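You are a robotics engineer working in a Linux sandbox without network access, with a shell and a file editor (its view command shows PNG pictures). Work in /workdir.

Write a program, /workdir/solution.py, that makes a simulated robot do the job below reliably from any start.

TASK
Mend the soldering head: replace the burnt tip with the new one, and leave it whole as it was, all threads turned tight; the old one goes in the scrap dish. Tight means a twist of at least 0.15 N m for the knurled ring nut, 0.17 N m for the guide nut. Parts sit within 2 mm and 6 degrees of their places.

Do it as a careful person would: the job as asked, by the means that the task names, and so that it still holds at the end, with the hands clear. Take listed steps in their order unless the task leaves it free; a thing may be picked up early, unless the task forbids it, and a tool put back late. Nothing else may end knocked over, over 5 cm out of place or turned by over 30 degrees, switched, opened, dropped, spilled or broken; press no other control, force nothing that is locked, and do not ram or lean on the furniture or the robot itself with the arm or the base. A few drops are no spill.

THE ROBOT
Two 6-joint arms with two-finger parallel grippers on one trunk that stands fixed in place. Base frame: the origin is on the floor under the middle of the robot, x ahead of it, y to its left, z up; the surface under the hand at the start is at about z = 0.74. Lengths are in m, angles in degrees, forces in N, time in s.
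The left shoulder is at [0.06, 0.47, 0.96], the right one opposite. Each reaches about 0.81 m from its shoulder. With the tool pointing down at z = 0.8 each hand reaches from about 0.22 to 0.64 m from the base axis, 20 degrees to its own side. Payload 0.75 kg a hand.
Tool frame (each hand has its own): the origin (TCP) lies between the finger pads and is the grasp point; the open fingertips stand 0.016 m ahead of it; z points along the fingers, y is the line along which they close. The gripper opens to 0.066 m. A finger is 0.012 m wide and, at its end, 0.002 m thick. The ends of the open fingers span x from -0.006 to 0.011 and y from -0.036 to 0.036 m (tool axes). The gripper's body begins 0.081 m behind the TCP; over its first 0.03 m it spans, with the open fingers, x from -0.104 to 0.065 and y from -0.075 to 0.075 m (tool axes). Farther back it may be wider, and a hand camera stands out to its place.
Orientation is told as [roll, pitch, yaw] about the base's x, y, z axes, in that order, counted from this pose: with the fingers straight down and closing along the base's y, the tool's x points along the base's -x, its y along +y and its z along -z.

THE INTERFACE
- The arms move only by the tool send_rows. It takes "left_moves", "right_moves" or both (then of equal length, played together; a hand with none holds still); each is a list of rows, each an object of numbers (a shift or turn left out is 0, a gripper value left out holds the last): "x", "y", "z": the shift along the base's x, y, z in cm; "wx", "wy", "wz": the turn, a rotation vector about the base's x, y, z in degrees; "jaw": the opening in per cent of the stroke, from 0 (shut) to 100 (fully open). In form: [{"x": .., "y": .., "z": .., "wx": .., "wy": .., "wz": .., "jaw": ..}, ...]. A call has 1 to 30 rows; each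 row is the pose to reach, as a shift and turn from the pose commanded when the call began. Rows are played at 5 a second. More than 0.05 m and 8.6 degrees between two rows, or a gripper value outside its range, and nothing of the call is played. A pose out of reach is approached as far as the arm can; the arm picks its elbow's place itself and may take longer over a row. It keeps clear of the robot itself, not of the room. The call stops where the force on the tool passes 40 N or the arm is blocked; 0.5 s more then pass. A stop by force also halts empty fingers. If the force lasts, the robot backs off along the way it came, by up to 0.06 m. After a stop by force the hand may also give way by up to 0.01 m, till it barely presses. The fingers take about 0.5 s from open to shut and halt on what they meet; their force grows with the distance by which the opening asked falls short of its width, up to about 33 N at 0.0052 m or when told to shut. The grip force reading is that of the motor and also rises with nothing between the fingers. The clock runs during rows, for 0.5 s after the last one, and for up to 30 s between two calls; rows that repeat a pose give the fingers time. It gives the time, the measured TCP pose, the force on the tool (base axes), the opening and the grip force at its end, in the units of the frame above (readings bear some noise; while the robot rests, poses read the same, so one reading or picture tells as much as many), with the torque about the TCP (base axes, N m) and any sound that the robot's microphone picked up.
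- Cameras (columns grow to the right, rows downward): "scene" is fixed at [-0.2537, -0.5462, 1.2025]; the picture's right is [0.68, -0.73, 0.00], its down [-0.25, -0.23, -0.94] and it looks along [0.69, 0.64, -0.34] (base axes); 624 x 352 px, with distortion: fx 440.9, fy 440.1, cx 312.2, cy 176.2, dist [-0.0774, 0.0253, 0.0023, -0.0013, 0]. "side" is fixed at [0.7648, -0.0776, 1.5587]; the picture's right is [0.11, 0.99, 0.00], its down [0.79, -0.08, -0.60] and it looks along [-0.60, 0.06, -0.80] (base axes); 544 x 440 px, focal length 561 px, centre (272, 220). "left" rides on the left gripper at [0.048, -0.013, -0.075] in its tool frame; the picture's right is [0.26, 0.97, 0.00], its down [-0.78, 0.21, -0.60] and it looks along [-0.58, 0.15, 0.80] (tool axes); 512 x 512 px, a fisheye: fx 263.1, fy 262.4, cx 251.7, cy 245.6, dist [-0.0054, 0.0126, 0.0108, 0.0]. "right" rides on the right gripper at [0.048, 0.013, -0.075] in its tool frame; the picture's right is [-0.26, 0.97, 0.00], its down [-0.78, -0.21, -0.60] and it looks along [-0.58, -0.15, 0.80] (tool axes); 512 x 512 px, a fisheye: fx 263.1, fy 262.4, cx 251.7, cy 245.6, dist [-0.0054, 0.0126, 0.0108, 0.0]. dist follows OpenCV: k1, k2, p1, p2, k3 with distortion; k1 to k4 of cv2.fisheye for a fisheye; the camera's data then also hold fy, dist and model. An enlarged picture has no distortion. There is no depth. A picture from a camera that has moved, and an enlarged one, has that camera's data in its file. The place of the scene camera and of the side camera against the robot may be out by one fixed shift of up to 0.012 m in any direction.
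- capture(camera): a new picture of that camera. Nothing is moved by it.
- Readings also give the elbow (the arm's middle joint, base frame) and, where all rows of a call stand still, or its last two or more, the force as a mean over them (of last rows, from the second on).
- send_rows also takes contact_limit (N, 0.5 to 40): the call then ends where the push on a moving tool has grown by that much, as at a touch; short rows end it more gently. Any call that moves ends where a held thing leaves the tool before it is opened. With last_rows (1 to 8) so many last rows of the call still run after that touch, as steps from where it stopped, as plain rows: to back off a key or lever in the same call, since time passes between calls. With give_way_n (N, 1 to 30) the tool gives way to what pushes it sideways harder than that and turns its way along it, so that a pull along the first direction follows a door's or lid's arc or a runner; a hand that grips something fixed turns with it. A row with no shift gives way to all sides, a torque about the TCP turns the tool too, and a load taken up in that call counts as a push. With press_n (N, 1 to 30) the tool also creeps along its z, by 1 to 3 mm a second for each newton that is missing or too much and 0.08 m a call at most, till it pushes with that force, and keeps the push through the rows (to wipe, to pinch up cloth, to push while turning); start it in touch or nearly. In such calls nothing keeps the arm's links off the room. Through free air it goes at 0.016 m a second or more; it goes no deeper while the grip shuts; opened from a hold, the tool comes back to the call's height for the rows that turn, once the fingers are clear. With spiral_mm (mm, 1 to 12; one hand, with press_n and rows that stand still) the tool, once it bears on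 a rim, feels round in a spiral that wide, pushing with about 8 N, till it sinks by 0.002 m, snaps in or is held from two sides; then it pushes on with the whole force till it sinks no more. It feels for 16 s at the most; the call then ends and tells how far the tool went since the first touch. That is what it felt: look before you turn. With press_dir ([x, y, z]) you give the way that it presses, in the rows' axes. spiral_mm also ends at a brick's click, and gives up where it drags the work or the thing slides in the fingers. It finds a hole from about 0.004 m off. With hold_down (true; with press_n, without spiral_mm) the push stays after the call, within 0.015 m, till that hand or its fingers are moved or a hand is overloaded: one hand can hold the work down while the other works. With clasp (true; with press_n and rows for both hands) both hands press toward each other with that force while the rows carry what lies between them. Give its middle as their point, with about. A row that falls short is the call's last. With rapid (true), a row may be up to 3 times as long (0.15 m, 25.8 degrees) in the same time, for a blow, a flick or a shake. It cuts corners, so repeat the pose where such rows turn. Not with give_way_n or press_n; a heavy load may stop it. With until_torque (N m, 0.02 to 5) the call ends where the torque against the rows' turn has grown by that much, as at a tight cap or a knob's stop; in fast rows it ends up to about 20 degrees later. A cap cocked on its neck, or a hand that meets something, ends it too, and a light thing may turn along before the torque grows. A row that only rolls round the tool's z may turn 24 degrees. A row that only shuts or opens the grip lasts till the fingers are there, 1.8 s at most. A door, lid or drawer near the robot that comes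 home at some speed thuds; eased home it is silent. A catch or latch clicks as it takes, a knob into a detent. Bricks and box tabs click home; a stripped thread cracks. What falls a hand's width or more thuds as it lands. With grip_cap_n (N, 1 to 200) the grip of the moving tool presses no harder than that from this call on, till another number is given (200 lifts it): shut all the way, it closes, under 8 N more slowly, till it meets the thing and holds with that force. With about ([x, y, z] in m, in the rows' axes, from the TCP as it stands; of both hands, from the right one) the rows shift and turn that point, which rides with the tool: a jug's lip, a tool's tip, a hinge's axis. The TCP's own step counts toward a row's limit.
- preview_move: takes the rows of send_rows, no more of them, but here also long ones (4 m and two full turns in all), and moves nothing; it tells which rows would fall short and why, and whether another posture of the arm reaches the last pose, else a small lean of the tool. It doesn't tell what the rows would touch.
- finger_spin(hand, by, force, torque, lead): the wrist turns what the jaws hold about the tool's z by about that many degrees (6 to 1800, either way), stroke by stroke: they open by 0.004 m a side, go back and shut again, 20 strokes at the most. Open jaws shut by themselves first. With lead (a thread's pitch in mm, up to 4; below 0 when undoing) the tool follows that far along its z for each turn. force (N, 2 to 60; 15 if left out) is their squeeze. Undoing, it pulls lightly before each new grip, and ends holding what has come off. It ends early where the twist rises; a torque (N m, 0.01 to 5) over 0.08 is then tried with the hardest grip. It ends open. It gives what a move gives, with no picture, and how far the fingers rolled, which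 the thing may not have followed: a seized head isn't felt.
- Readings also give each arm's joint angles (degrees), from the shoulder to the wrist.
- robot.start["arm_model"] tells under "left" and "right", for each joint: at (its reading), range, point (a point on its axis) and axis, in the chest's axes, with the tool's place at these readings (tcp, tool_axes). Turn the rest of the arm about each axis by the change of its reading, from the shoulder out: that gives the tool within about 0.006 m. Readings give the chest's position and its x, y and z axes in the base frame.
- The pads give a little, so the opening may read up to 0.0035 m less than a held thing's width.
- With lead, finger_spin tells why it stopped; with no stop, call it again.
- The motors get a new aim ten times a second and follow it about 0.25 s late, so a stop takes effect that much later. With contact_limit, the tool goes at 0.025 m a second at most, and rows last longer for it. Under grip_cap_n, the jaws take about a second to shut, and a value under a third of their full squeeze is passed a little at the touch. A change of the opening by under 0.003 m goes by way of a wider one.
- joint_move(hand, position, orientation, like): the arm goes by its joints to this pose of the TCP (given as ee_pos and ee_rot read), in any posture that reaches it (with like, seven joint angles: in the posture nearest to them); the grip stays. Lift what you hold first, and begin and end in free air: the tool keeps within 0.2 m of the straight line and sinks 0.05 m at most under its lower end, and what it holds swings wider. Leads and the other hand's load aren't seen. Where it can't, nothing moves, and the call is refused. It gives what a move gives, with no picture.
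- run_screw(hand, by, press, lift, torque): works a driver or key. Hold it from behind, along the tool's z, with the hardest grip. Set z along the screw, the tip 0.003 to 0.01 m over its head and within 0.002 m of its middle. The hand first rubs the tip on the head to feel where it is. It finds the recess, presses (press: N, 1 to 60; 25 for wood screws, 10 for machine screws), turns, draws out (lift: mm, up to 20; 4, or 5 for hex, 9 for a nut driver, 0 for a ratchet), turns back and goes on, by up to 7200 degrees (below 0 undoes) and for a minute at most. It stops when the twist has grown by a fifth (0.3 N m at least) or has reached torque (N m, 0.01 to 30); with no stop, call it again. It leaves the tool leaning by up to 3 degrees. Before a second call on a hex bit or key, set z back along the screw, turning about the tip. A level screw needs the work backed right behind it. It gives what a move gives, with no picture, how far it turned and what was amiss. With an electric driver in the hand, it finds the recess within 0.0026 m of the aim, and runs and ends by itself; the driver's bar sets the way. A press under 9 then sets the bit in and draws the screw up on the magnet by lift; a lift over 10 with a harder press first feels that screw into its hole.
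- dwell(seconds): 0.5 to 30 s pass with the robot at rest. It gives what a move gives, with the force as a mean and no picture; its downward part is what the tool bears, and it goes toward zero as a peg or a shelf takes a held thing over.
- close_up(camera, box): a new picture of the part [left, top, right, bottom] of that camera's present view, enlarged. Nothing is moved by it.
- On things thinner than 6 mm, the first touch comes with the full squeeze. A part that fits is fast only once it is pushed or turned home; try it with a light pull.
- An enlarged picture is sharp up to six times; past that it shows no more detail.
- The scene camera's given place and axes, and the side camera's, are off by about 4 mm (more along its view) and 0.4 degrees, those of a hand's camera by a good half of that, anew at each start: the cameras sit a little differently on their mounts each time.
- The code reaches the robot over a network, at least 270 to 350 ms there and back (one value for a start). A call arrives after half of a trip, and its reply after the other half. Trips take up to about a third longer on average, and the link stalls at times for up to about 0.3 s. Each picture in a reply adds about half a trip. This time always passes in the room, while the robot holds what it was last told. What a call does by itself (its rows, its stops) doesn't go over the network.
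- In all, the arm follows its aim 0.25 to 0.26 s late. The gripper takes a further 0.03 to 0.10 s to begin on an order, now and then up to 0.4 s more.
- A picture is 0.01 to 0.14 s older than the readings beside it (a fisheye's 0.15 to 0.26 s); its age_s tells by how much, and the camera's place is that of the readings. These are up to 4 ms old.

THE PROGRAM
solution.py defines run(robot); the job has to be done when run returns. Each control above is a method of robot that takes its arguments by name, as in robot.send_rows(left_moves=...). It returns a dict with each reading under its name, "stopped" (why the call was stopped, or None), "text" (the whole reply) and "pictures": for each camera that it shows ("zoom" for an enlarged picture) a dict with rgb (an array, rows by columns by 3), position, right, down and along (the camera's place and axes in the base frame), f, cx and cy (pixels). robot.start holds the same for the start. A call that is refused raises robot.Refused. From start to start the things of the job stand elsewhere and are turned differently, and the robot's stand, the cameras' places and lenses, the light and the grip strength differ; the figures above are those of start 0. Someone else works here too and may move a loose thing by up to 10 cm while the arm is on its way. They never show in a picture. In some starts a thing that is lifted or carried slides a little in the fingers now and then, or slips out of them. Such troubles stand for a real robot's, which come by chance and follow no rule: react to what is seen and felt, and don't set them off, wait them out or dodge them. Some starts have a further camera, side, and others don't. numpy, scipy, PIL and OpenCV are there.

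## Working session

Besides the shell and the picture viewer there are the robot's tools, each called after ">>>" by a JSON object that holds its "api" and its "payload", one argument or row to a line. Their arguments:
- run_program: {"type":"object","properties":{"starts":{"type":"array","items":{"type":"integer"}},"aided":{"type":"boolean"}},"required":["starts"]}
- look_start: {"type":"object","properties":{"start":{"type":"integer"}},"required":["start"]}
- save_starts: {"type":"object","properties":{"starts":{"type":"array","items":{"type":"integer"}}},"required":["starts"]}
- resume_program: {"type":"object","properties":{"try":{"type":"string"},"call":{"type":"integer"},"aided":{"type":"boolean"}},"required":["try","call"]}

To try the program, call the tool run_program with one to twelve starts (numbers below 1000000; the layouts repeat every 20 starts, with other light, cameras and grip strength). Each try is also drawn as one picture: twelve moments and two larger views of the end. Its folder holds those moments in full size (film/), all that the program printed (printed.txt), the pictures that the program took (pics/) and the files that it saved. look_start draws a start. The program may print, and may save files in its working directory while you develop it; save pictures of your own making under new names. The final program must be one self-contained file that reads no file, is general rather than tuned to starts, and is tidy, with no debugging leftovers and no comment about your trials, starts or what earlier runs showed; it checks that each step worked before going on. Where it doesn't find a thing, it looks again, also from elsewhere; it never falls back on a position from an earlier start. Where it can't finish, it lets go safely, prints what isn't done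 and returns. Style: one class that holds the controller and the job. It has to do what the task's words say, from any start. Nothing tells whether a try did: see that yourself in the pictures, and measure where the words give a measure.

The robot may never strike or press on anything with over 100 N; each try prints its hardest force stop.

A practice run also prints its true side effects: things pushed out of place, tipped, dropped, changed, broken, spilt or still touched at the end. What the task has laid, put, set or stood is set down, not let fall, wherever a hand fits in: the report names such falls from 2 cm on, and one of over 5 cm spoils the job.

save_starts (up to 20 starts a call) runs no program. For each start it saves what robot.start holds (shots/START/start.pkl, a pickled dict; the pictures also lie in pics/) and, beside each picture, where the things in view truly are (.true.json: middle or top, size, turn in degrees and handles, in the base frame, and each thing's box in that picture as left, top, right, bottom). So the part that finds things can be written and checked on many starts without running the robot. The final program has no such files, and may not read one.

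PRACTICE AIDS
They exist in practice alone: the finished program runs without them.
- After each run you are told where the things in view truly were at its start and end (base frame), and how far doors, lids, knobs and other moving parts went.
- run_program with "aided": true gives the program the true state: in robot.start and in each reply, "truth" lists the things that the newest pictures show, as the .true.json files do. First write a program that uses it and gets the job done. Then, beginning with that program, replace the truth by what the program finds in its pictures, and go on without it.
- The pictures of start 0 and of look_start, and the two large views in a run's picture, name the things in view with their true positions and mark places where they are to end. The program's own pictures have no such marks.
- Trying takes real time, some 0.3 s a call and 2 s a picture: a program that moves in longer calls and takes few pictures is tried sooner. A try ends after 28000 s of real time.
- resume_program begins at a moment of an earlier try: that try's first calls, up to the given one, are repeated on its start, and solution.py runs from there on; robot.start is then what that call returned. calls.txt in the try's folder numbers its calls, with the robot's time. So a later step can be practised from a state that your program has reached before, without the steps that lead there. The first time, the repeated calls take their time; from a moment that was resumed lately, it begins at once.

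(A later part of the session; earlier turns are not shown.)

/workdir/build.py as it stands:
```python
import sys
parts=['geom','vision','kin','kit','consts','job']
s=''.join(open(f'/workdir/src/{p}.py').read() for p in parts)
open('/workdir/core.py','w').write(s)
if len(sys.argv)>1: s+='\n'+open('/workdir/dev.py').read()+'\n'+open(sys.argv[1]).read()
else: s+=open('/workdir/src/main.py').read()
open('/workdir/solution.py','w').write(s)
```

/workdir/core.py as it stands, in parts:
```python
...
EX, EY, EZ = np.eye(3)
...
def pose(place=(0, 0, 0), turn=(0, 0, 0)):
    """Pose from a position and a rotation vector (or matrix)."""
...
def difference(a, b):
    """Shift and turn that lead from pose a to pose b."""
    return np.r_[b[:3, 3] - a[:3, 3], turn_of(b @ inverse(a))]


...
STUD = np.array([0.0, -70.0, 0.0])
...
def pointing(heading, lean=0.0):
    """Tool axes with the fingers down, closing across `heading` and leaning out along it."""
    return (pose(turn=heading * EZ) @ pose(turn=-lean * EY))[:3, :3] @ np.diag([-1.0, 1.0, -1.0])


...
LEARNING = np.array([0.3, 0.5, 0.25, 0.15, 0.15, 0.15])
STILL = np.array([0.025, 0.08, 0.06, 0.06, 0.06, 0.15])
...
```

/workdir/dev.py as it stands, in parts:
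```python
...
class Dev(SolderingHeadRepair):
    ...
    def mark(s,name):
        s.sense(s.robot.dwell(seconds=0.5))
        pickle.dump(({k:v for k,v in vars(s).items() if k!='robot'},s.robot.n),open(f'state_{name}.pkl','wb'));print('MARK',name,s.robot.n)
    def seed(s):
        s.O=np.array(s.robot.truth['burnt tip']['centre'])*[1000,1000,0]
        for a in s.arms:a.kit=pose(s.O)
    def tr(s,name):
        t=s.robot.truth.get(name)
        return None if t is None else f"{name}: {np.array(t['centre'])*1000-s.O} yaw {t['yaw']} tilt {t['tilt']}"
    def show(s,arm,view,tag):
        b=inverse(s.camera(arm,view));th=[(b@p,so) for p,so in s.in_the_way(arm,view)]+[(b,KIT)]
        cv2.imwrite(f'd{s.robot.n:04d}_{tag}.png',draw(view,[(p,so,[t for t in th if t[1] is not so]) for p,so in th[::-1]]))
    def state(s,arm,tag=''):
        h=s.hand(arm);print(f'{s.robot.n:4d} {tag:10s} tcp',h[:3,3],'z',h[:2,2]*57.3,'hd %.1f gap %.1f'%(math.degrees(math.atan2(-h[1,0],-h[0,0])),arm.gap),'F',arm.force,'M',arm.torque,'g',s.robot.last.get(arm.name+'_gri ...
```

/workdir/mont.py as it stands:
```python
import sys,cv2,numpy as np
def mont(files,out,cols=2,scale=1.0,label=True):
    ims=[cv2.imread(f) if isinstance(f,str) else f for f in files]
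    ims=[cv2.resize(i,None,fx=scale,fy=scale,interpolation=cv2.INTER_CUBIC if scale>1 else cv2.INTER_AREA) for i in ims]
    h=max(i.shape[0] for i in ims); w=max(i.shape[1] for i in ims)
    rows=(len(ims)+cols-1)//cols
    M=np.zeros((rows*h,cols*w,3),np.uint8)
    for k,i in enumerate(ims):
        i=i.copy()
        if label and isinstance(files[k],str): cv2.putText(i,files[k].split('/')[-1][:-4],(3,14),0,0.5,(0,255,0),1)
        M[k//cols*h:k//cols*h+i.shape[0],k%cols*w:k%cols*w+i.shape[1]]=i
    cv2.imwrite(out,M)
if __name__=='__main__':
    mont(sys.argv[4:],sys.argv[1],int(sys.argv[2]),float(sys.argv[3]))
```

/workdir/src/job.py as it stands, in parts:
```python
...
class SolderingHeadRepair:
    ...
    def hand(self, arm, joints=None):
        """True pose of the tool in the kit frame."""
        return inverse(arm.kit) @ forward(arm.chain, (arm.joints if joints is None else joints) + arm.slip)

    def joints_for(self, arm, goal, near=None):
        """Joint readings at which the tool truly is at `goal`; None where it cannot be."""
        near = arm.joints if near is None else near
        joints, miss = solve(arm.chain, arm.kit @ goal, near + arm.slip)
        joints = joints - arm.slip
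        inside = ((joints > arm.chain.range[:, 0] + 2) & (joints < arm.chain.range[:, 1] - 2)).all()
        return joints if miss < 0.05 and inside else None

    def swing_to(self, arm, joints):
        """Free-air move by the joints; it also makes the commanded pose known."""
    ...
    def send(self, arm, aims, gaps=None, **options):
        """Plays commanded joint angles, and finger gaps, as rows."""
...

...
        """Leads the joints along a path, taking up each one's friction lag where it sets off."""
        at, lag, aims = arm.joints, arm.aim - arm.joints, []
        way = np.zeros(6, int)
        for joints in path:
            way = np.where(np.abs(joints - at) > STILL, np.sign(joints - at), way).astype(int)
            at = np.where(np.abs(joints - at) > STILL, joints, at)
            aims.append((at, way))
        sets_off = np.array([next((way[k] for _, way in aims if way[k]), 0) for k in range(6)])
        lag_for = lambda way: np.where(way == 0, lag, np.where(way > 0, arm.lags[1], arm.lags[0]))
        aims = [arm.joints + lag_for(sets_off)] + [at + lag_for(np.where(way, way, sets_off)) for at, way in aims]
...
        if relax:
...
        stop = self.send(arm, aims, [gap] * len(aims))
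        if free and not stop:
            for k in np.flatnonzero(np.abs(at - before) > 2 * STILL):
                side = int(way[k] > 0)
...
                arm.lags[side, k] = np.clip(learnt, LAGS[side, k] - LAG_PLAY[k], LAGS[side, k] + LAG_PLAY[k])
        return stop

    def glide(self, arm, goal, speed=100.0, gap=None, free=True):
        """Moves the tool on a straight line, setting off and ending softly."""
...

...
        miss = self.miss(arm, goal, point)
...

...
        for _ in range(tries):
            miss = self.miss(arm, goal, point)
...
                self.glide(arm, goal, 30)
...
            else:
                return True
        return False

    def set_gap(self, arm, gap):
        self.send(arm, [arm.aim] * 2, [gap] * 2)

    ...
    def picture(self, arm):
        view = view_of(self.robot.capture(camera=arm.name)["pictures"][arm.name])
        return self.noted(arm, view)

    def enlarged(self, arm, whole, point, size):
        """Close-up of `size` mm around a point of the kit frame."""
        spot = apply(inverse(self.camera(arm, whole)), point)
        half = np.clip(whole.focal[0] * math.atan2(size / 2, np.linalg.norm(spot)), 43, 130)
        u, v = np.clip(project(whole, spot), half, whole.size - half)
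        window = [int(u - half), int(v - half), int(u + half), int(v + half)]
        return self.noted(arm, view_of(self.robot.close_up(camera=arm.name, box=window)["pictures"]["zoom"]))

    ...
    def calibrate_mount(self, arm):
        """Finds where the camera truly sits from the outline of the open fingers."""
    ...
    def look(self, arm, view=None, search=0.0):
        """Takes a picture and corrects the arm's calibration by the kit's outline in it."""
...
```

```bash
cd /workdir
python - <<'EOF'
s=open('src/job.py').read()
s=s.replace('''        before = arm.joints
        stop = self.send(arm, aims, [gap] * len(aims))
        if free and not stop:
            for k in np.flatnonzero(np.abs(at - before) > 2 * STILL):
                side = int(way[k] > 0)
                learnt = arm.lags[side, k] + LEARNING[k] * (arm.aim[k] - arm.joints[k] - arm.lags[side, k])
''','''        before, farthest = arm.joints, aims[-1]
        if relax:
            aims += [farthest, at + arm.lags.mean(0)]
        stop = self.send(arm, aims, [gap] * len(aims))
        if free and not stop:
            for k in np.flatnonzero(np.abs(at - before) > 2 * STILL):
                side = int(way[k] > 0)
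                learnt = arm.lags[side, k] + LEARNING[k] * (farthest[k] - arm.joints[k] - arm.lags[side, k])
''').replace('def follow(self, arm, path, gap=None, free=True):','def follow(self, arm, path, gap=None, free=True, relax=True):')
a=s.index('    def settle(');b=s.index('    def set_gap')
s=s[:a]+'''    def nudge(self, arm, goal, point):
        """Brings a point of the tool over its goal with the wrist alone, whose steps are finest."""
        miss = self.miss(arm, goal, point)
        slopes = np.array([self.miss(arm, self.hand(arm, arm.joints + step), point) for step in np.eye(6)[3:]]).T
        weights = np.array([1, 1, 0.05, 0.3, 0.3, 0.3])
        step = np.linalg.lstsq(slopes * weights[:, None], miss * weights, rcond=None)[0]
        step = np.r_[0, 0, 0, step * (np.abs(step) > STILL[3:] / 2)]
        lag = np.where(step > 0, arm.lags[1], arm.lags[0])
        self.send(arm, [np.where(step != 0, arm.joints + step + lag, arm.aim)])

    def settle(self, arm, goal, point=(0, 0, 10), across=0.3, height=1.5, turn=0.9, tries=10):
        for _ in range(tries):
            miss = self.miss(arm, goal, point)
            if np.linalg.norm(miss[:2]) > 2.2 or abs(miss[2]) > height or np.linalg.norm(miss[3:]) > turn:
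                self.glide(arm, goal, 30)
            elif np.linalg.norm(miss[:2]) > across:
                self.nudge(arm, goal, point)
            else:
                return True
        return False

'''+s[b:]
open('src/job.py','w').write(s)
EOF
cat > exp6.py <<'EOF'
def run(robot):
    s=Dev(robot);s.seed();L,R=s.arms
    for a in s.arms:
        s.calibrate_mount(a);s.look(a,search=7)
    s.swing_to(R,np.array([10,0,90,0,90,10.]))
    s.swing_to(L,s.joints_for(L,pose((0,-40,980),pointing(0))))
    s.look(L)
    def lk(tag,zoom=None):
        h0=s.hand(L);v=s.look(L);print('look',tag,round(v.fit.agreement,2),difference(h0,s.hand(L)));s.show(L,v,tag)
        if zoom is not None:s.show(L,s.enlarged(L,v,zoom,50),tag+'z')
    def st(g,**k):
        n=s.robot.n;ok=s.settle(L,g,**k);print('settle',ok,s.robot.n-n,s.miss(L,g,(0,0,10)))
    at=lambda z,hd:pose(STUD+z*EZ,pointing(hd))
    s.glide(L,at(945,-90),200,gap=40);lk('a');st(at(945,-90))
    s.glide(L,at(900,-125),50,gap=34);lk('c');st(at(900,-125));s.glide(L,at(878,-125),30);st(at(878,-125));lk('d',STUD+868*EZ);st(at(878,-125))
    s.mark('nut')
    E6=np.eye(6)[5];z=878
    s.set_gap(L,0)
    for k in range(6):
        s.send(L,[L.aim+E6*1.0]);s.state(L,'loosen')
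    s.send(L,[L.aim-E6*6],[33])
    for k in range(16):
        a=L.aim
        one=[a,a+E6*18,a+E6*36,a+E6*54,a+E6*70,a+E6*70,a+E6*70,a+E6*52,a+E6*34,a+E6*16,a,a];g=[22,22,22,22,22,22,32,32,32,32,32,32]
        s.send(L,one*2,g*2)
        if k%4==3:lk('e',STUD+868*EZ);z+=1.5;st(at(z,-125))
        else:s.picture(L)
        print(k,s.tr('guide nut'),s.tr('service stand'))
        if k==7:s.mark('half')
    s.mark('end')
EOF
python build.py exp6.py
```

```text
(no output)
```

>>> {"api": "run_program", "payload": {
  "starts": [2],
  "aided": true
}}

```text
start 2: the program ran to its end; ended at 216 s after 107 calls; force stops 0; side effects: none; picture: runs/013_start2/film.png
truly, at the start (base frame, m): new tip middle [0.4, -0.09, 0.778], turned -90.0 degrees; tip sleeve middle [0.35, 0.09, 0.852], turned -90.0 degrees; wire guide middle [0.35, 0.048, 0.878], turned -90.0 degrees; knurled ring nut middle [0.35, 0.09, 0.833], turned -90.0 degrees; guide nut middle [0.35, 0.02, 0.865], turned -90.0 degrees; burnt tip middle [0.35, 0.09, 0.862], turned -90.0 degrees; scrap dish top [0.33, -0.123, 0.752], turned 86.0 degrees; service stand middle [0.35, 0.09, 0.809], turned -90.0 degrees; brown kit board middle [0.35, 0.07, 0.751], turned -90.0 degrees; scrap dish middle [0.33, -0.123, 0.758], turned 86.0 degrees; soldering head leaflet middle [0.613, -0.011, 0.873], turned -93.0 degrees
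truly, at the end (base frame, m): new tip middle [0.4, -0.09, 0.778], turned -90.0 degrees; tip sleeve middle [0.347, 0.088, 0.852], turned -91.0 degrees; wire guide middle [0.347, 0.046, 0.878], turned -92.0 degrees; knurled ring nut middle [0.348, 0.088, 0.833], turned -91.0 degrees; guide nut middle [0.347, 0.018, 0.871], turned -33.0 degrees; burnt tip middle [0.347, 0.088, 0.862], turned -91.0 degrees; scrap dish top [0.33, -0.123, 0.752], turned 87.0 degrees; service stand middle [0.348, 0.088, 0.809], turned -91.0 degrees; brown kit board middle [0.35, 0.07, 0.751], turned -90.0 degrees; scrap dish middle [0.33, -0.123, 0.758], turned 87.0 degrees; soldering head leaflet middle [0.613, -0.011, 0.873], turned -93.0 degrees
.02 -0.06 -0.08] g 32.6
  33 loosen     tcp [  0.02 -70.17 877.16] z [0.13 0.1 ] hd -122.6 gap 22.8 F [ 3.6 -7.5 -0.3] M [ 0.11  0.03 -0.11] g 32.5
  34 loosen     tcp [ -0.08 -70.17 877.16] z [0.12 0.05] hd -121.6 gap 22.8 F [ 3.3 -2.8 -0.9] M [ 0.02 -0.06 -0.08] g 32.9
  35 loosen     tcp [ -0.08 -70.07 877.16] z [0.15 0.08] hd -120.3 gap 22.8 F [ 2.  -2.1  0.1] M [-0.12 -0.16 -0.09] g 32.8
  36 loosen     tcp [ -0.17 -70.06 877.24] z [0.05 0.09] hd -119.4 gap 22.8 F [-0.9  1.2 -2.7] M [-0.21 -0.26 -0.06] g 32.7
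0 guide nut: [ -2. -70. 865.] yaw 50.0 tilt 0 service stand: [ -1.   0. 809.] yaw -91.0 tilt 0
1 guide nut: [ -2. -70. 866.] yaw -170.0 tilt 0 service stand: [ -1.   0. 809.] yaw -91.0 tilt 0
2 guide nut: [ -2. -71. 866.] yaw -36.0 tilt 0 service stand: [ -1.  -1. 809.] yaw -91.0 tilt 0
look e 0.53 [ 2.08  1.28 -0.35  0.03  0.16 -0.07]
settle True 6 [-0.17  0.08 -1.5  -0.05  0.   -0.  ]
3 guide nut: [ -2. -71. 866.] yaw 102.0 tilt 0 service stand: [ -1.  -1. 809.] yaw -91.0 tilt 0
4 guide nut: [ -2. -71. 867.] yaw -129.0 tilt 0 service stand: [ -1.  -1. 809.] yaw -91.0 tilt 0
5 guide nut: [ -3. -71. 867.] yaw 13.0 tilt 0 service stand: [ -2.  -1. 809.] yaw -91.0 tilt 0
6 guide nut: [ -3. -71. 868.] yaw 155.0 tilt 0 service stand: [ -2.  -1. 809.] yaw -91.0 tilt 0
look e 0.54 [ 1.27  1.66  0.08  0.09  0.26 -0.02]
settle True 6 [ 0.05 -0.29 -0.52  0.01 -0.06 -0.06]
7 guide nut: [ -3. -71. 868.] yaw -65.0 tilt 0 service stand: [ -2.  -1. 809.] yaw -91.0 tilt 0
MARK half 68
8 guide nut: [ -3. -71. 868.] yaw 74.0 tilt 0 service stand: [ -2.  -1. 809.] yaw -91.0 tilt 0
9 guide nut: [ -3. -71. 869.] yaw -150.0 tilt 0 service stand: [ -2.  -1. 809.] yaw -91.0 tilt 0
10 guide nut: [ -3. -72. 869.] yaw -21.0 tilt 0 service stand: [ -2.  -2. 809.] yaw -91.0 tilt 0
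look e 0.53 [ 1.07  1.47 -0.11  0.02  0.23 -0.09]
settle False 10 [ 0.56 -0.09  0.65 -0.05  0.02 -0.01]
11 guide nut: [ -3. -72. 869.] yaw 122.0 tilt 0 service stand: [ -2.  -2. 809.] yaw -91.0 tilt 0
12 guide nut: [ -3. -72. 870.] yaw -95.0 tilt 0 service stand: [ -2.  -2. 809.] yaw -91.0 tilt 0
13 guide nut: [ -3. -72. 870.] yaw 49.0 tilt 0 service stand: [ -2.  -2. 809.] yaw -91.0 tilt 0
14 guide nut: [ -3. -72. 871.] yaw -172.0 tilt 0 service stand: [ -2.  -2. 809.] yaw -91.0 tilt 0
look e 0.52 [ 1.27  1.19 -0.02  0.02  0.17 -0.03]
settle False 10 [-0.36 -0.17 -1.12  0.4   0.12 -0.08]
15 guide nut: [ -3. -72. 871.] yaw -33.0 tilt 0 service stand: [ -2.  -2. 809.] yaw -91.0 tilt 0
MARK end 107
```

```bash
cd /workdir && cat runs/013_start2/printed.txt | sed 's/  */ /g' | cut -c1-200 | head -24; python mont.py v/a.png 4 0.7 $(ls runs/013_start2/d0*z.png | tail -4)
```

```text
look a 0.69 [ 0.2 0.24 0.05 0.02 -0.03 0.01]
settle True 3 [-0.28 -0.04 0.75 0.24 -0.3 -0.04]
look c 0.61 [ 0.06 0.58 -0.07 0.09 0. 0.05]
settle True 4 [-0.16 0.18 0.75 -0.02 0.27 0.23]
settle True 2 [ 0.02 -0.27 -1. -0.33 0.13 -0.18]
look d 0.62 [ 0.41 0.98 -0.16 0.02 0.16 0.04]
settle True 3 [-0.14 0.14 0.95 -0.12 0.11 -0.16]
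MARK nut 29
 31 loosen tcp [ 0.02 -70.16 877.15] z [0.11 0.11] hd -124.6 gap 22.8 F [ 2.2 -3.2 0.5] M [ 0.01 -0.02 -0.12] g 32.7
 32 loosen tcp [ 0.03 -70.16 877.15] z [0.09 0.06] hd -123.6 gap 22.8 F [ 2.5 -3.3 -0.4] M [-0.02 -0.06 -0.08] g 32.6
 33 loosen tcp [ 0.02 -70.17 877.16] z [0.13 0.1 ] hd -122.6 gap 22.8 F [ 3.6 -7.5 -0.3] M [ 0.11 0.03 -0.11] g 32.5
 34 loosen tcp [ -0.08 -70.17 877.16] z [0.12 0.05] hd -121.6 gap 22.8 F [ 3.3 -2.8 -0.9] M [ 0.02 -0.06 -0.08] g 32.9
 35 loosen tcp [ -0.08 -70.07 877.16] z [0.15 0.08] hd -120.3 gap 22.8 F [ 2. -2.1 0.1] M [-0.12 -0.16 -0.09] g 32.8
 36 loosen tcp [ -0.17 -70.06 877.24] z [0.05 0.09] hd -119.4 gap 22.8 F [-0.9 1.2 -2.7] M [-0.21 -0.26 -0.06] g 32.7
0 guide nut: [ -2. -70. 865.] yaw 50.0 tilt 0 service stand: [ -1. 0. 809.] yaw -91.0 tilt 0
1 guide nut: [ -2. -70. 866.] yaw -170.0 tilt 0 service stand: [ -1. 0. 809.] yaw -91.0 tilt 0
2 guide nut: [ -2. -71. 866.] yaw -36.0 tilt 0 service stand: [ -1. -1. 809.] yaw -91.0 tilt 0
look e 0.53 [ 2.08 1.28 -0.35 0.03 0.16 -0.07]
settle True 6 [-0.17 0.08 -1.5 -0.05 0. -0. ]
3 guide nut: [ -2. -71. 866.] yaw 102.0 tilt 0 service stand: [ -1. -1. 809.] yaw -91.0 tilt 0
4 guide nut: [ -2. -71. 867.] yaw -129.0 tilt 0 service stand: [ -1. -1. 809.] yaw -91.0 tilt 0
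5 guide nut: [ -3. -71. 867.] yaw 13.0 tilt 0 service stand: [ -2. -1. 809.] yaw -91.0 tilt 0
6 guide nut: [ -3. -71. 868.] yaw 155.0 tilt 0 service stand: [ -2. -1. 809.] yaw -91.0 tilt 0
look e 0.54 [ 1.27 1.66 0.08 0.09 0.26 -0.02]
```

View /workdir/v/a.png

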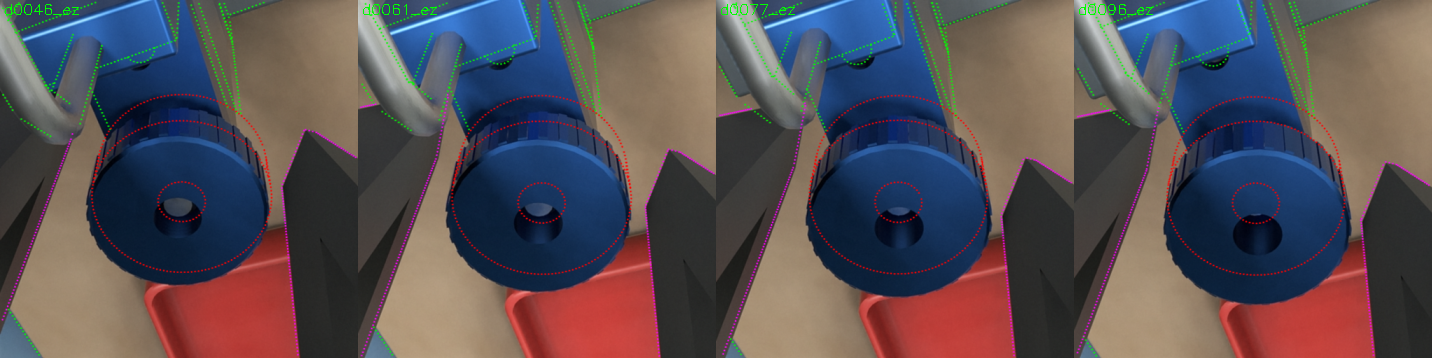

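```bash
cd /workdir && ls && wc -l src/* dev.py exp6.py && cat src/geom.py src/vision.py
```

```text
__pycache__
build.py
bundle.py
core.py
dev.py
devlib.py
exp1.py
exp2.py
exp3.py
exp4.py
exp5.py
exp6.py
fingG.pkl
kitmodel.py
mont.py
par004.pkl
pics
poses004.pkl
runs
shots
solution.py
src
start0
t1.py
t2.py
t3.py
t4.py
t5.py
t6.py
t7.py
t8.py
t9.py
tri.py
true006.pkl
v
   13 src/consts.py
  180 src/geom.py
  224 src/job.py
   41 src/kin.py
   53 src/kit.py
  181 src/vision.py
   43 dev.py
   30 exp6.py
  765 total
import math
from types import SimpleNamespace as Record

import cv2
import numpy as np
from scipy.spatial.transform import Rotation

# Lengths are in mm, angles in degrees unless named otherwise; a pose is a 4 x 4 matrix.
EX, EY, EZ = np.eye(3)


# ---------------------------------------------------------------- poses

def unit(v):
    return v / np.maximum(np.linalg.norm(v, axis=-1, keepdims=True), 1e-12)


def pose(place=(0, 0, 0), turn=(0, 0, 0)):
    """Pose from a position and a rotation vector (or matrix)."""
    m = np.eye(4)
    turn = np.array(turn, float)
    m[:3, :3] = turn if turn.ndim == 2 else cv2.Rodrigues(np.radians(turn))[0]
    m[:3, 3] = place
    return m


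def inverse(m):
    return pose(-m[:3, :3].T @ m[:3, 3], m[:3, :3].T)


def apply(m, points):
    return np.asarray(points, float) @ m[:3, :3].T + m[:3, 3]


def turn_of(m):
    return Rotation.from_matrix(m[:3, :3]).as_rotvec(degrees=True)


def about(point, turn, shift=(0, 0, 0)):
    """Turn about a point, then shift."""
    m = pose(turn=turn)
    m[:3, 3] = np.add(point, shift) - m[:3, :3] @ np.asarray(point, float)
    return m


def difference(a, b):
    """Shift and turn that lead from pose a to pose b."""
    return np.r_[b[:3, 3] - a[:3, 3], turn_of(b @ inverse(a))]


def offset(a, b, pivot):
    """Shift of the pivot and turn that lead from pose a to pose b, in a's own axes."""
    step = inverse(a) @ b
    return np.r_[apply(step, pivot) - pivot, turn_of(step)]


def between(a, b, share):
    way = difference(a, b) * share
    return about(a[:3, 3], way[3:], way[:3]) @ a


def swing(a, b):
    """Shortest turn that takes direction a to direction b."""
    axis = np.cross(unit(a), unit(b))
    return unit(axis) * math.degrees(math.atan2(np.linalg.norm(axis), unit(a) @ unit(b)))


def lean_of(m):
    """Angle between the z axis of a pose and the vertical line."""
    return math.degrees(math.acos(min(1.0, abs(m[2, 2]))))


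def wrap(angle):
    return (angle + 180.0) % 360.0 - 180.0


# ---------------------------------------------------------------- solids and their outlines

def box(x, y, z, bevel=0.0, top=None, creases=True):
    """Block with the given spans; `top` gives other x and y spans for its upper face."""
    spans = np.array([(x, y), top or (x, y)], float) + [bevel, -bevel]
    heights = (z[0] + bevel, z[1] - bevel)
    corners = np.array([[[(spans[k, 0, i], spans[k, 1, j], heights[k]) for k in (0, 1)]
                         for j in (0, 1)] for i in (0, 1)])
    faces = np.array([np.take(corners, side, axis).reshape(4, 3) for axis in range(3) for side in (0, 1)])
    normals = unit(np.cross(faces[:, 3] - faces[:, 0], faces[:, 2] - faces[:, 1]))
    normals *= np.sign(((faces[:, 0] - corners.mean((0, 1, 2))) * normals).sum(1))[:, None]
    edges, sides = [], []
    for axis in range(3):
        first, second = (k for k in range(3) if k != axis)
        for a in (0, 1):
            for b in (0, 1):
                edges.append(np.moveaxis(corners, axis, 2)[a, b])
                sides.append((2 * first + a, 2 * second + b))
    return Record(kind="box", frame=np.eye(4), normals=normals, levels=(faces[:, 0] * normals).sum(1),
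                  edges=np.array(edges), sides=np.array(sides), bevel=bevel,
                  creases=creases and not bevel)


def lathe(profile, rims=(), at=(0, 0, 0), axis=EZ):
    """Turned solid: profile and rims are (radius, height) pairs; rims are its visible circles."""
    return Record(kind="lathe", frame=pose(at, swing(EZ, np.array(axis, float))),
                  profile=np.array(profile, float).reshape(-1, 2), rims=rims)


def rod(a, b, radius):
    span = np.subtract(b, a)
    return lathe([(radius, 0), (radius, np.linalg.norm(span))], at=a, axis=span)


def box_lines(solid, eye):
    """Edges of a block that face the eye; of a rounded one only its contour."""
    facing = (solid.normals @ eye > solid.levels)[solid.sides].sum(1)
    shown = (facing == 1) | ((facing == 2) & solid.creases)
    edges = solid.edges[shown]
    out = unit(np.cross(edges[:, 1] - edges[:, 0], eye - edges[:, 0]))
    out *= np.sign((out * solid.normals[solid.sides[shown]].sum(1)).sum(1))[:, None]
    return list(edges + solid.bevel * out[:, None])


def lathe_lines(solid, eye):
    """Contour lines and rim circles of a turned solid."""
    lines = []
    reach, bearing = math.hypot(eye[0], eye[1]), math.atan2(eye[1], eye[0])
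    for (r0, z0), (r1, z1) in zip(solid.profile, solid.profile[1:]):
        if z1 - z0 < 0.7:
            continue
        cosine = (r0 + (r1 - r0) * (eye[2] - z0) / (z1 - z0)) / max(reach, 1e-6)
        if abs(cosine) < 1:
            for side in (-1, 1):
                angle = bearing + side * math.acos(cosine)
                c, s = math.cos(angle), math.sin(angle)
                lines.append([[r0 * c, r0 * s, z0], [r1 * c, r1 * s, z1]])
    for radius, z in solid.rims:
        angle = np.linspace(0, 2 * np.pi, 49 if radius > 4 else 25)
        radius = radius * 3 / (2 + math.cos(angle[1] / 2))
        ring = np.c_[radius * np.cos(angle), radius * np.sin(angle), np.full(len(angle), z)]
        lines.extend(np.stack([ring[:-1], ring[1:]], axis=1))
    return lines


def lines_of(solids, eye):
    """Line pieces (n x 2 x 3) that the solids show to the eye, and the solid of each."""
    lines, owner = [], []
    for index, solid in enumerate(solids):
        seen_from = apply(inverse(solid.frame), eye)
        own = (box_lines if solid.kind == "box" else lathe_lines)(solid, seen_from)
        if own:
            lines.append(apply(solid.frame, own))
            owner += [index] * len(own)
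    return np.concatenate(lines), np.array(owner)


def hidden(points, eye, solids, inset=0.12):
    """Which points have a solid between themselves and the eye."""
    blocked = np.zeros(len(points), bool)
    for solid in solids:
        back = inverse(solid.frame)
        start = apply(back, points)
        ray = apply(back, eye) - start
        ray[np.abs(ray) < 1e-9] = 1e-9
        if solid.kind == "box":
            rate = ray @ solid.normals.T + 1e-9
            t = (solid.levels + 0.55 * solid.bevel - inset - start @ solid.normals.T) / rate
            blocked |= np.where(rate < 0, t, 0).max(1).clip(0) < np.where(rate > 0, t, 1).min(1)
            continue
        for (r0, z0), (r1, z1) in zip(solid.profile, solid.profile[1:]):
            if z1 - z0 <= 2 * inset:
                continue
            t0, t1 = (z0 + inset - start[:, 2]) / ray[:, 2], (z1 - inset - start[:, 2]) / ray[:, 2]
            enter, leave = np.maximum(np.minimum(t0, t1), 0), np.minimum(np.maximum(t0, t1), 1)
            slope = (r1 - r0) / (z1 - z0)
            radius, growth = r0 - inset + slope * (start[:, 2] - z0), slope * ray[:, 2]
            a = (ray[:, :2] ** 2).sum(1) - growth ** 2
            b = (ray[:, :2] * start[:, :2]).sum(1) - radius * growth
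            c = (start[:, :2] ** 2).sum(1) - radius ** 2
            nearest = np.clip(-b / np.where(np.abs(a) < 1e-9, 1e-9, a), enter, leave)
            for t in (enter, nearest, leave):
                blocked |= (enter < leave) & (a * t * t + 2 * b * t + c < 0)
    return blocked


# ---------------------------------------------------------------- pictures

def view_of(picture):
    """A picture with its lens; points are given to it in the camera's own axes."""
    rgb = np.asarray(picture["rgb"], np.float32)
    axes = np.array([picture["right"], picture["down"], picture["along"]], float).T
    told = pose(np.array(picture["position"]) * 1000, Rotation.from_matrix(axes).as_matrix())
    return Record(rgb=rgb, smooth=cv2.GaussianBlur(rgb, (0, 0), 0.7), told=told, mask=None,
                  size=np.array(rgb.shape[1::-1]), model=picture.get("model"), dist=picture.get("dist"),
                  focal=np.array([picture["f"], picture.get("fy", picture["f"])]),
                  centre=np.array([picture["cx"], picture["cy"]]) - 0.5)


def project(view, points):
    """Pixels of points in camera axes; what lies behind the lens goes far outside."""
    points = np.asarray(points, float)
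    flat, depth = points[..., :2], points[..., 2:]
    k = view.dist
    if view.model == "fisheye":
        radius = np.maximum(np.linalg.norm(flat, axis=-1, keepdims=True), 1e-9)
        angle = np.arctan2(radius, depth)
        a2 = angle * angle
        plane = flat / radius * angle * (1 + a2 * (k[0] + a2 * (k[1] + a2 * (k[2] + a2 * k[3]))))
    else:
        plane = flat / np.maximum(depth, 1e-3)
        if view.model == "radial":
            u, v = plane[..., :1], plane[..., 1:]
            r2 = np.minimum(u * u + v * v, 1.5)
            plane = plane * (1 + r2 * (k[0] + r2 * (k[1] + r2 * k[4]))) + np.concatenate(
                [2 * k[2] * u * v + k[3] * (r2 + 2 * u * u), k[2] * (r2 + 2 * v * v) + 2 * k[3] * u * v], -1)
    return np.clip(plane * view.focal + view.centre, -1e4, 1e4)


def in_picture(view, pixels, margin=3):
    """Which pixels lie in the usable part of a picture."""
    good = ((pixels > margin) & (pixels < view.size - 1 - margin)).all(-1)
    if view.model == "fisheye":
        good &= np.linalg.norm(pixels - view.centre, axis=-1) < 1.02 * view.focal[0]
    if view.mask is not None:
        at = np.clip(pixels, 0, view.size - 1).astype(int)
        good &= view.mask[at[..., 1], at[..., 0]] == 0
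    return good


def outline(view, place, solids, others=(), spacing=4.0):
    """Visible edge points of solids whose frame has the pose `place` in camera axes.

    `others` are (pose, solids) pairs of things that may stand in front of them.
    """
    eye = inverse(place)[:3, 3]
    lines, owner = lines_of(solids, eye)
    span = lines[:, 1] - lines[:, 0]
    near = unit(lines - eye)
    seen = np.linalg.norm(near[:, 1] - near[:, 0], axis=1) * view.focal[0] / spacing
    marks = np.r_[0, np.cumsum(np.minimum(seen, 300))]
    steps = np.arange(0.5, marks[-1])
    line = np.searchsorted(marks, steps) - 1
    share = (steps - marks[line]) / (marks[line + 1] - marks[line])
    points = lines[line, 0] + span[line] * share[:, None]
    pixels = project(view, apply(place, points))
    keep = np.flatnonzero(in_picture(view, pixels))
    keep = keep[~hidden(points[keep], eye, solids)]
    for other_place, other in others:
        into = inverse(other_place)
        keep = keep[~hidden(apply(into @ place, points[keep]), into[:3, 3], other)]
    points, pixels, line = points[keep], pixels[keep], line[keep]
    tangents = unit(span[line])
    along = unit(project(view, apply(place, points + 0.1 * tangents)) - pixels)
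    return Record(points=points, tangents=tangents, pixels=pixels, normals=along[:, ::-1] * [1, -1],
                  owner=owner[line], line=line, share=share[keep])


def find_edges(view, edge, reach, count=4):
    """For each outline point, the offsets and strengths of the best picture edges across it."""
    offsets = np.arange(-reach - 1.0, reach + 1.01, 0.5)
    across = edge.pixels[:, None] + offsets[None, :, None] * edge.normals[:, None]
    along = (edge.normals[:, ::-1] * [1, -1])[:, None]
    colours = sum(cv2.remap(view.smooth, (across + side * along).astype(np.float32), None, cv2.INTER_CUBIC,
                            borderMode=cv2.BORDER_REPLICATE) for side in (-1.3, 0, 1.3)) / 3
    slope = np.linalg.norm(colours[:, 2:] - colours[:, :-2], axis=2) / math.sqrt(3)
    before, middle, after = slope[:, :-2], slope[:, 1:-1], slope[:, 2:]
    peaks = np.where((middle >= before) & (middle > after) & in_picture(view, across[:, 2:-2], 1), middle, 0)
    fine = offsets[2:-2] + 0.25 * (after - before) / np.maximum(2 * middle - before - after, 1e-3)
    best = np.argsort(-peaks, axis=1)[:, :count]
    return np.take_along_axis(fine, best, 1), np.take_along_axis(peaks, best, 1)


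def match(misses, strengths, blur):
    """Expected miss and trust of each outline point, given the picture edges near it."""
    vote = np.minimum(np.maximum(strengths - 1.5, 0), 14) * np.exp(-0.5 * (misses / blur) ** 2)
    total = vote.sum(1)
    return (vote * misses).sum(1) / np.maximum(total, 1e-9), total / (total + 3.0)


def fit_pose(sights, place, solids, spread, blurs=(4, 2.5, 1.5, 1.0, 0.7), pivot=(0, 0, 0), prior=None):
    """Pose at which the solids' outline lies on the edges of the pictures.

    `sights` are (view, camera pose, others) in the frame of `place`. `spread` holds how far
    the shifts and the turns about `pivot`, in the solids' own axes, may be off from `prior`.
    """
    prior = place if prior is None else prior
    stiffness = np.diag(1 / np.square(np.array(spread, float)))
    nudges = [about(pivot, step[3:], step[:3]) for step in np.eye(6) * 0.01]
    information, agreed, total = stiffness, 0, 0
    for blur in blurs:
        tracks = []
        for view, camera, others in sights:
            back = inverse(camera)
            edge = outline(view, back @ place, solids, [(back @ p, s) for p, s in others], max(4.0, 1.5 * blur))
            if len(edge.points):
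                tracks.append((view, back, edge, *find_edges(view, edge, math.ceil(2.5 * blur))))
        if not tracks:
            return Record(place=place, agreement=0.0, points=0, doubt=np.linalg.inv(stiffness))
        for _ in range(4):
            information = stiffness.copy()
            pull = -stiffness @ offset(prior, place, pivot)
            agreed = total = 0
            for view, back, edge, offsets, strengths in tracks:
                moved = [((project(view, apply(back @ place @ nudge, edge.points)) - edge.pixels)
                          * edge.normals).sum(1) for nudge in [np.eye(4)] + nudges]
                slopes = (np.array(moved[1:]) - moved[0]).T / 0.01
                miss, trust = match(offsets - moved[0][:, None], strengths, blur)
                weighted = slopes.T * trust / (4 * blur ** 2)
                information += weighted @ slopes
                pull += weighted @ miss
                agreed += (trust * (np.abs(miss) < 1.2 * blur)).sum()
                total += len(miss)
            step = np.linalg.solve(information, pull)
            place = place @ about(pivot, step[3:], step[:3])
    return Record(place=place, agreement=agreed / total, points=total, doubt=np.linalg.inv(information))


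def edge_maps(view, blur):
    """For eight directions, how much edge of that direction lies near each pixel."""
    dx = cv2.Sobel(view.smooth, cv2.CV_32F, 1, 0) / 8
    dy = cv2.Sobel(view.smooth, cv2.CV_32F, 0, 1) / 8
    xx, yy, xy = (dx * dx).mean(2), (dy * dy).mean(2), (dx * dy).mean(2)
    strength = np.clip((np.sqrt(xx + yy) - 2.0) / 5.0, 0, 1)
    doubled = np.arctan2(2 * xy, xx - yy)
    maps = []
    for k in range(8):
        fit = np.cos(doubled - k * np.pi / 4)
        maps.append(cv2.GaussianBlur(strength * (np.maximum(fit, 0) ** 3 - 0.21), (0, 0), blur))
    return np.array(maps)


def edge_scores(view, maps, places, points, tangents):
    """How well edge points agree with the picture for each of many poses in camera axes."""
    scores = []
    for chunk in np.array_split(places, 1 + len(places) * len(points) // 200000):
        turns = chunk[:, :3, :3].transpose(0, 2, 1)
        spots = points @ turns + chunk[:, None, :3, 3]
        pixels = project(view, spots)
        along = project(view, spots + tangents @ turns) - pixels
        direction = np.rint(np.arctan2(-along[..., 0], along[..., 1]) * 8 / np.pi).astype(int) % 8
        at = np.rint(np.clip(pixels, 0, view.size - 1)).astype(int)
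        scores.append((maps[direction, at[..., 1], at[..., 0]] * in_picture(view, pixels)).sum(1))
    return np.concatenate(scores)


def best_of(view, places, solids, others=(), blur=2.5, count=1):
    """Those of many similar poses (camera axes) whose outline agrees best with the picture."""
    middle = places[len(places) // 2]
    edge = outline(view, middle, solids, others, 8)
    if not len(edge.points):
        return [middle]
    scores = edge_scores(view, edge_maps(view, blur), places, edge.points, edge.tangents)
    return places[np.argsort(-scores)[:count]]


def turned_copies(place, view, reach):
    """A pose in camera axes as it would appear with the camera turned by up to `reach`."""
    step = math.degrees(3 / view.focal[0])
    pan = np.arange(-round(reach / step), round(reach / step) + 1) * step
    roll = np.arange(-round(reach / 2), round(reach / 2) + 1) * 2.0
    turns = np.stack(np.meshgrid(pan, pan, roll), -1).reshape(-1, 3)
    copies = np.tile(np.eye(4), (len(turns), 1, 1))
    copies[:, :3, :3] = Rotation.from_rotvec(turns, degrees=True).as_matrix()
    return copies @ place
```

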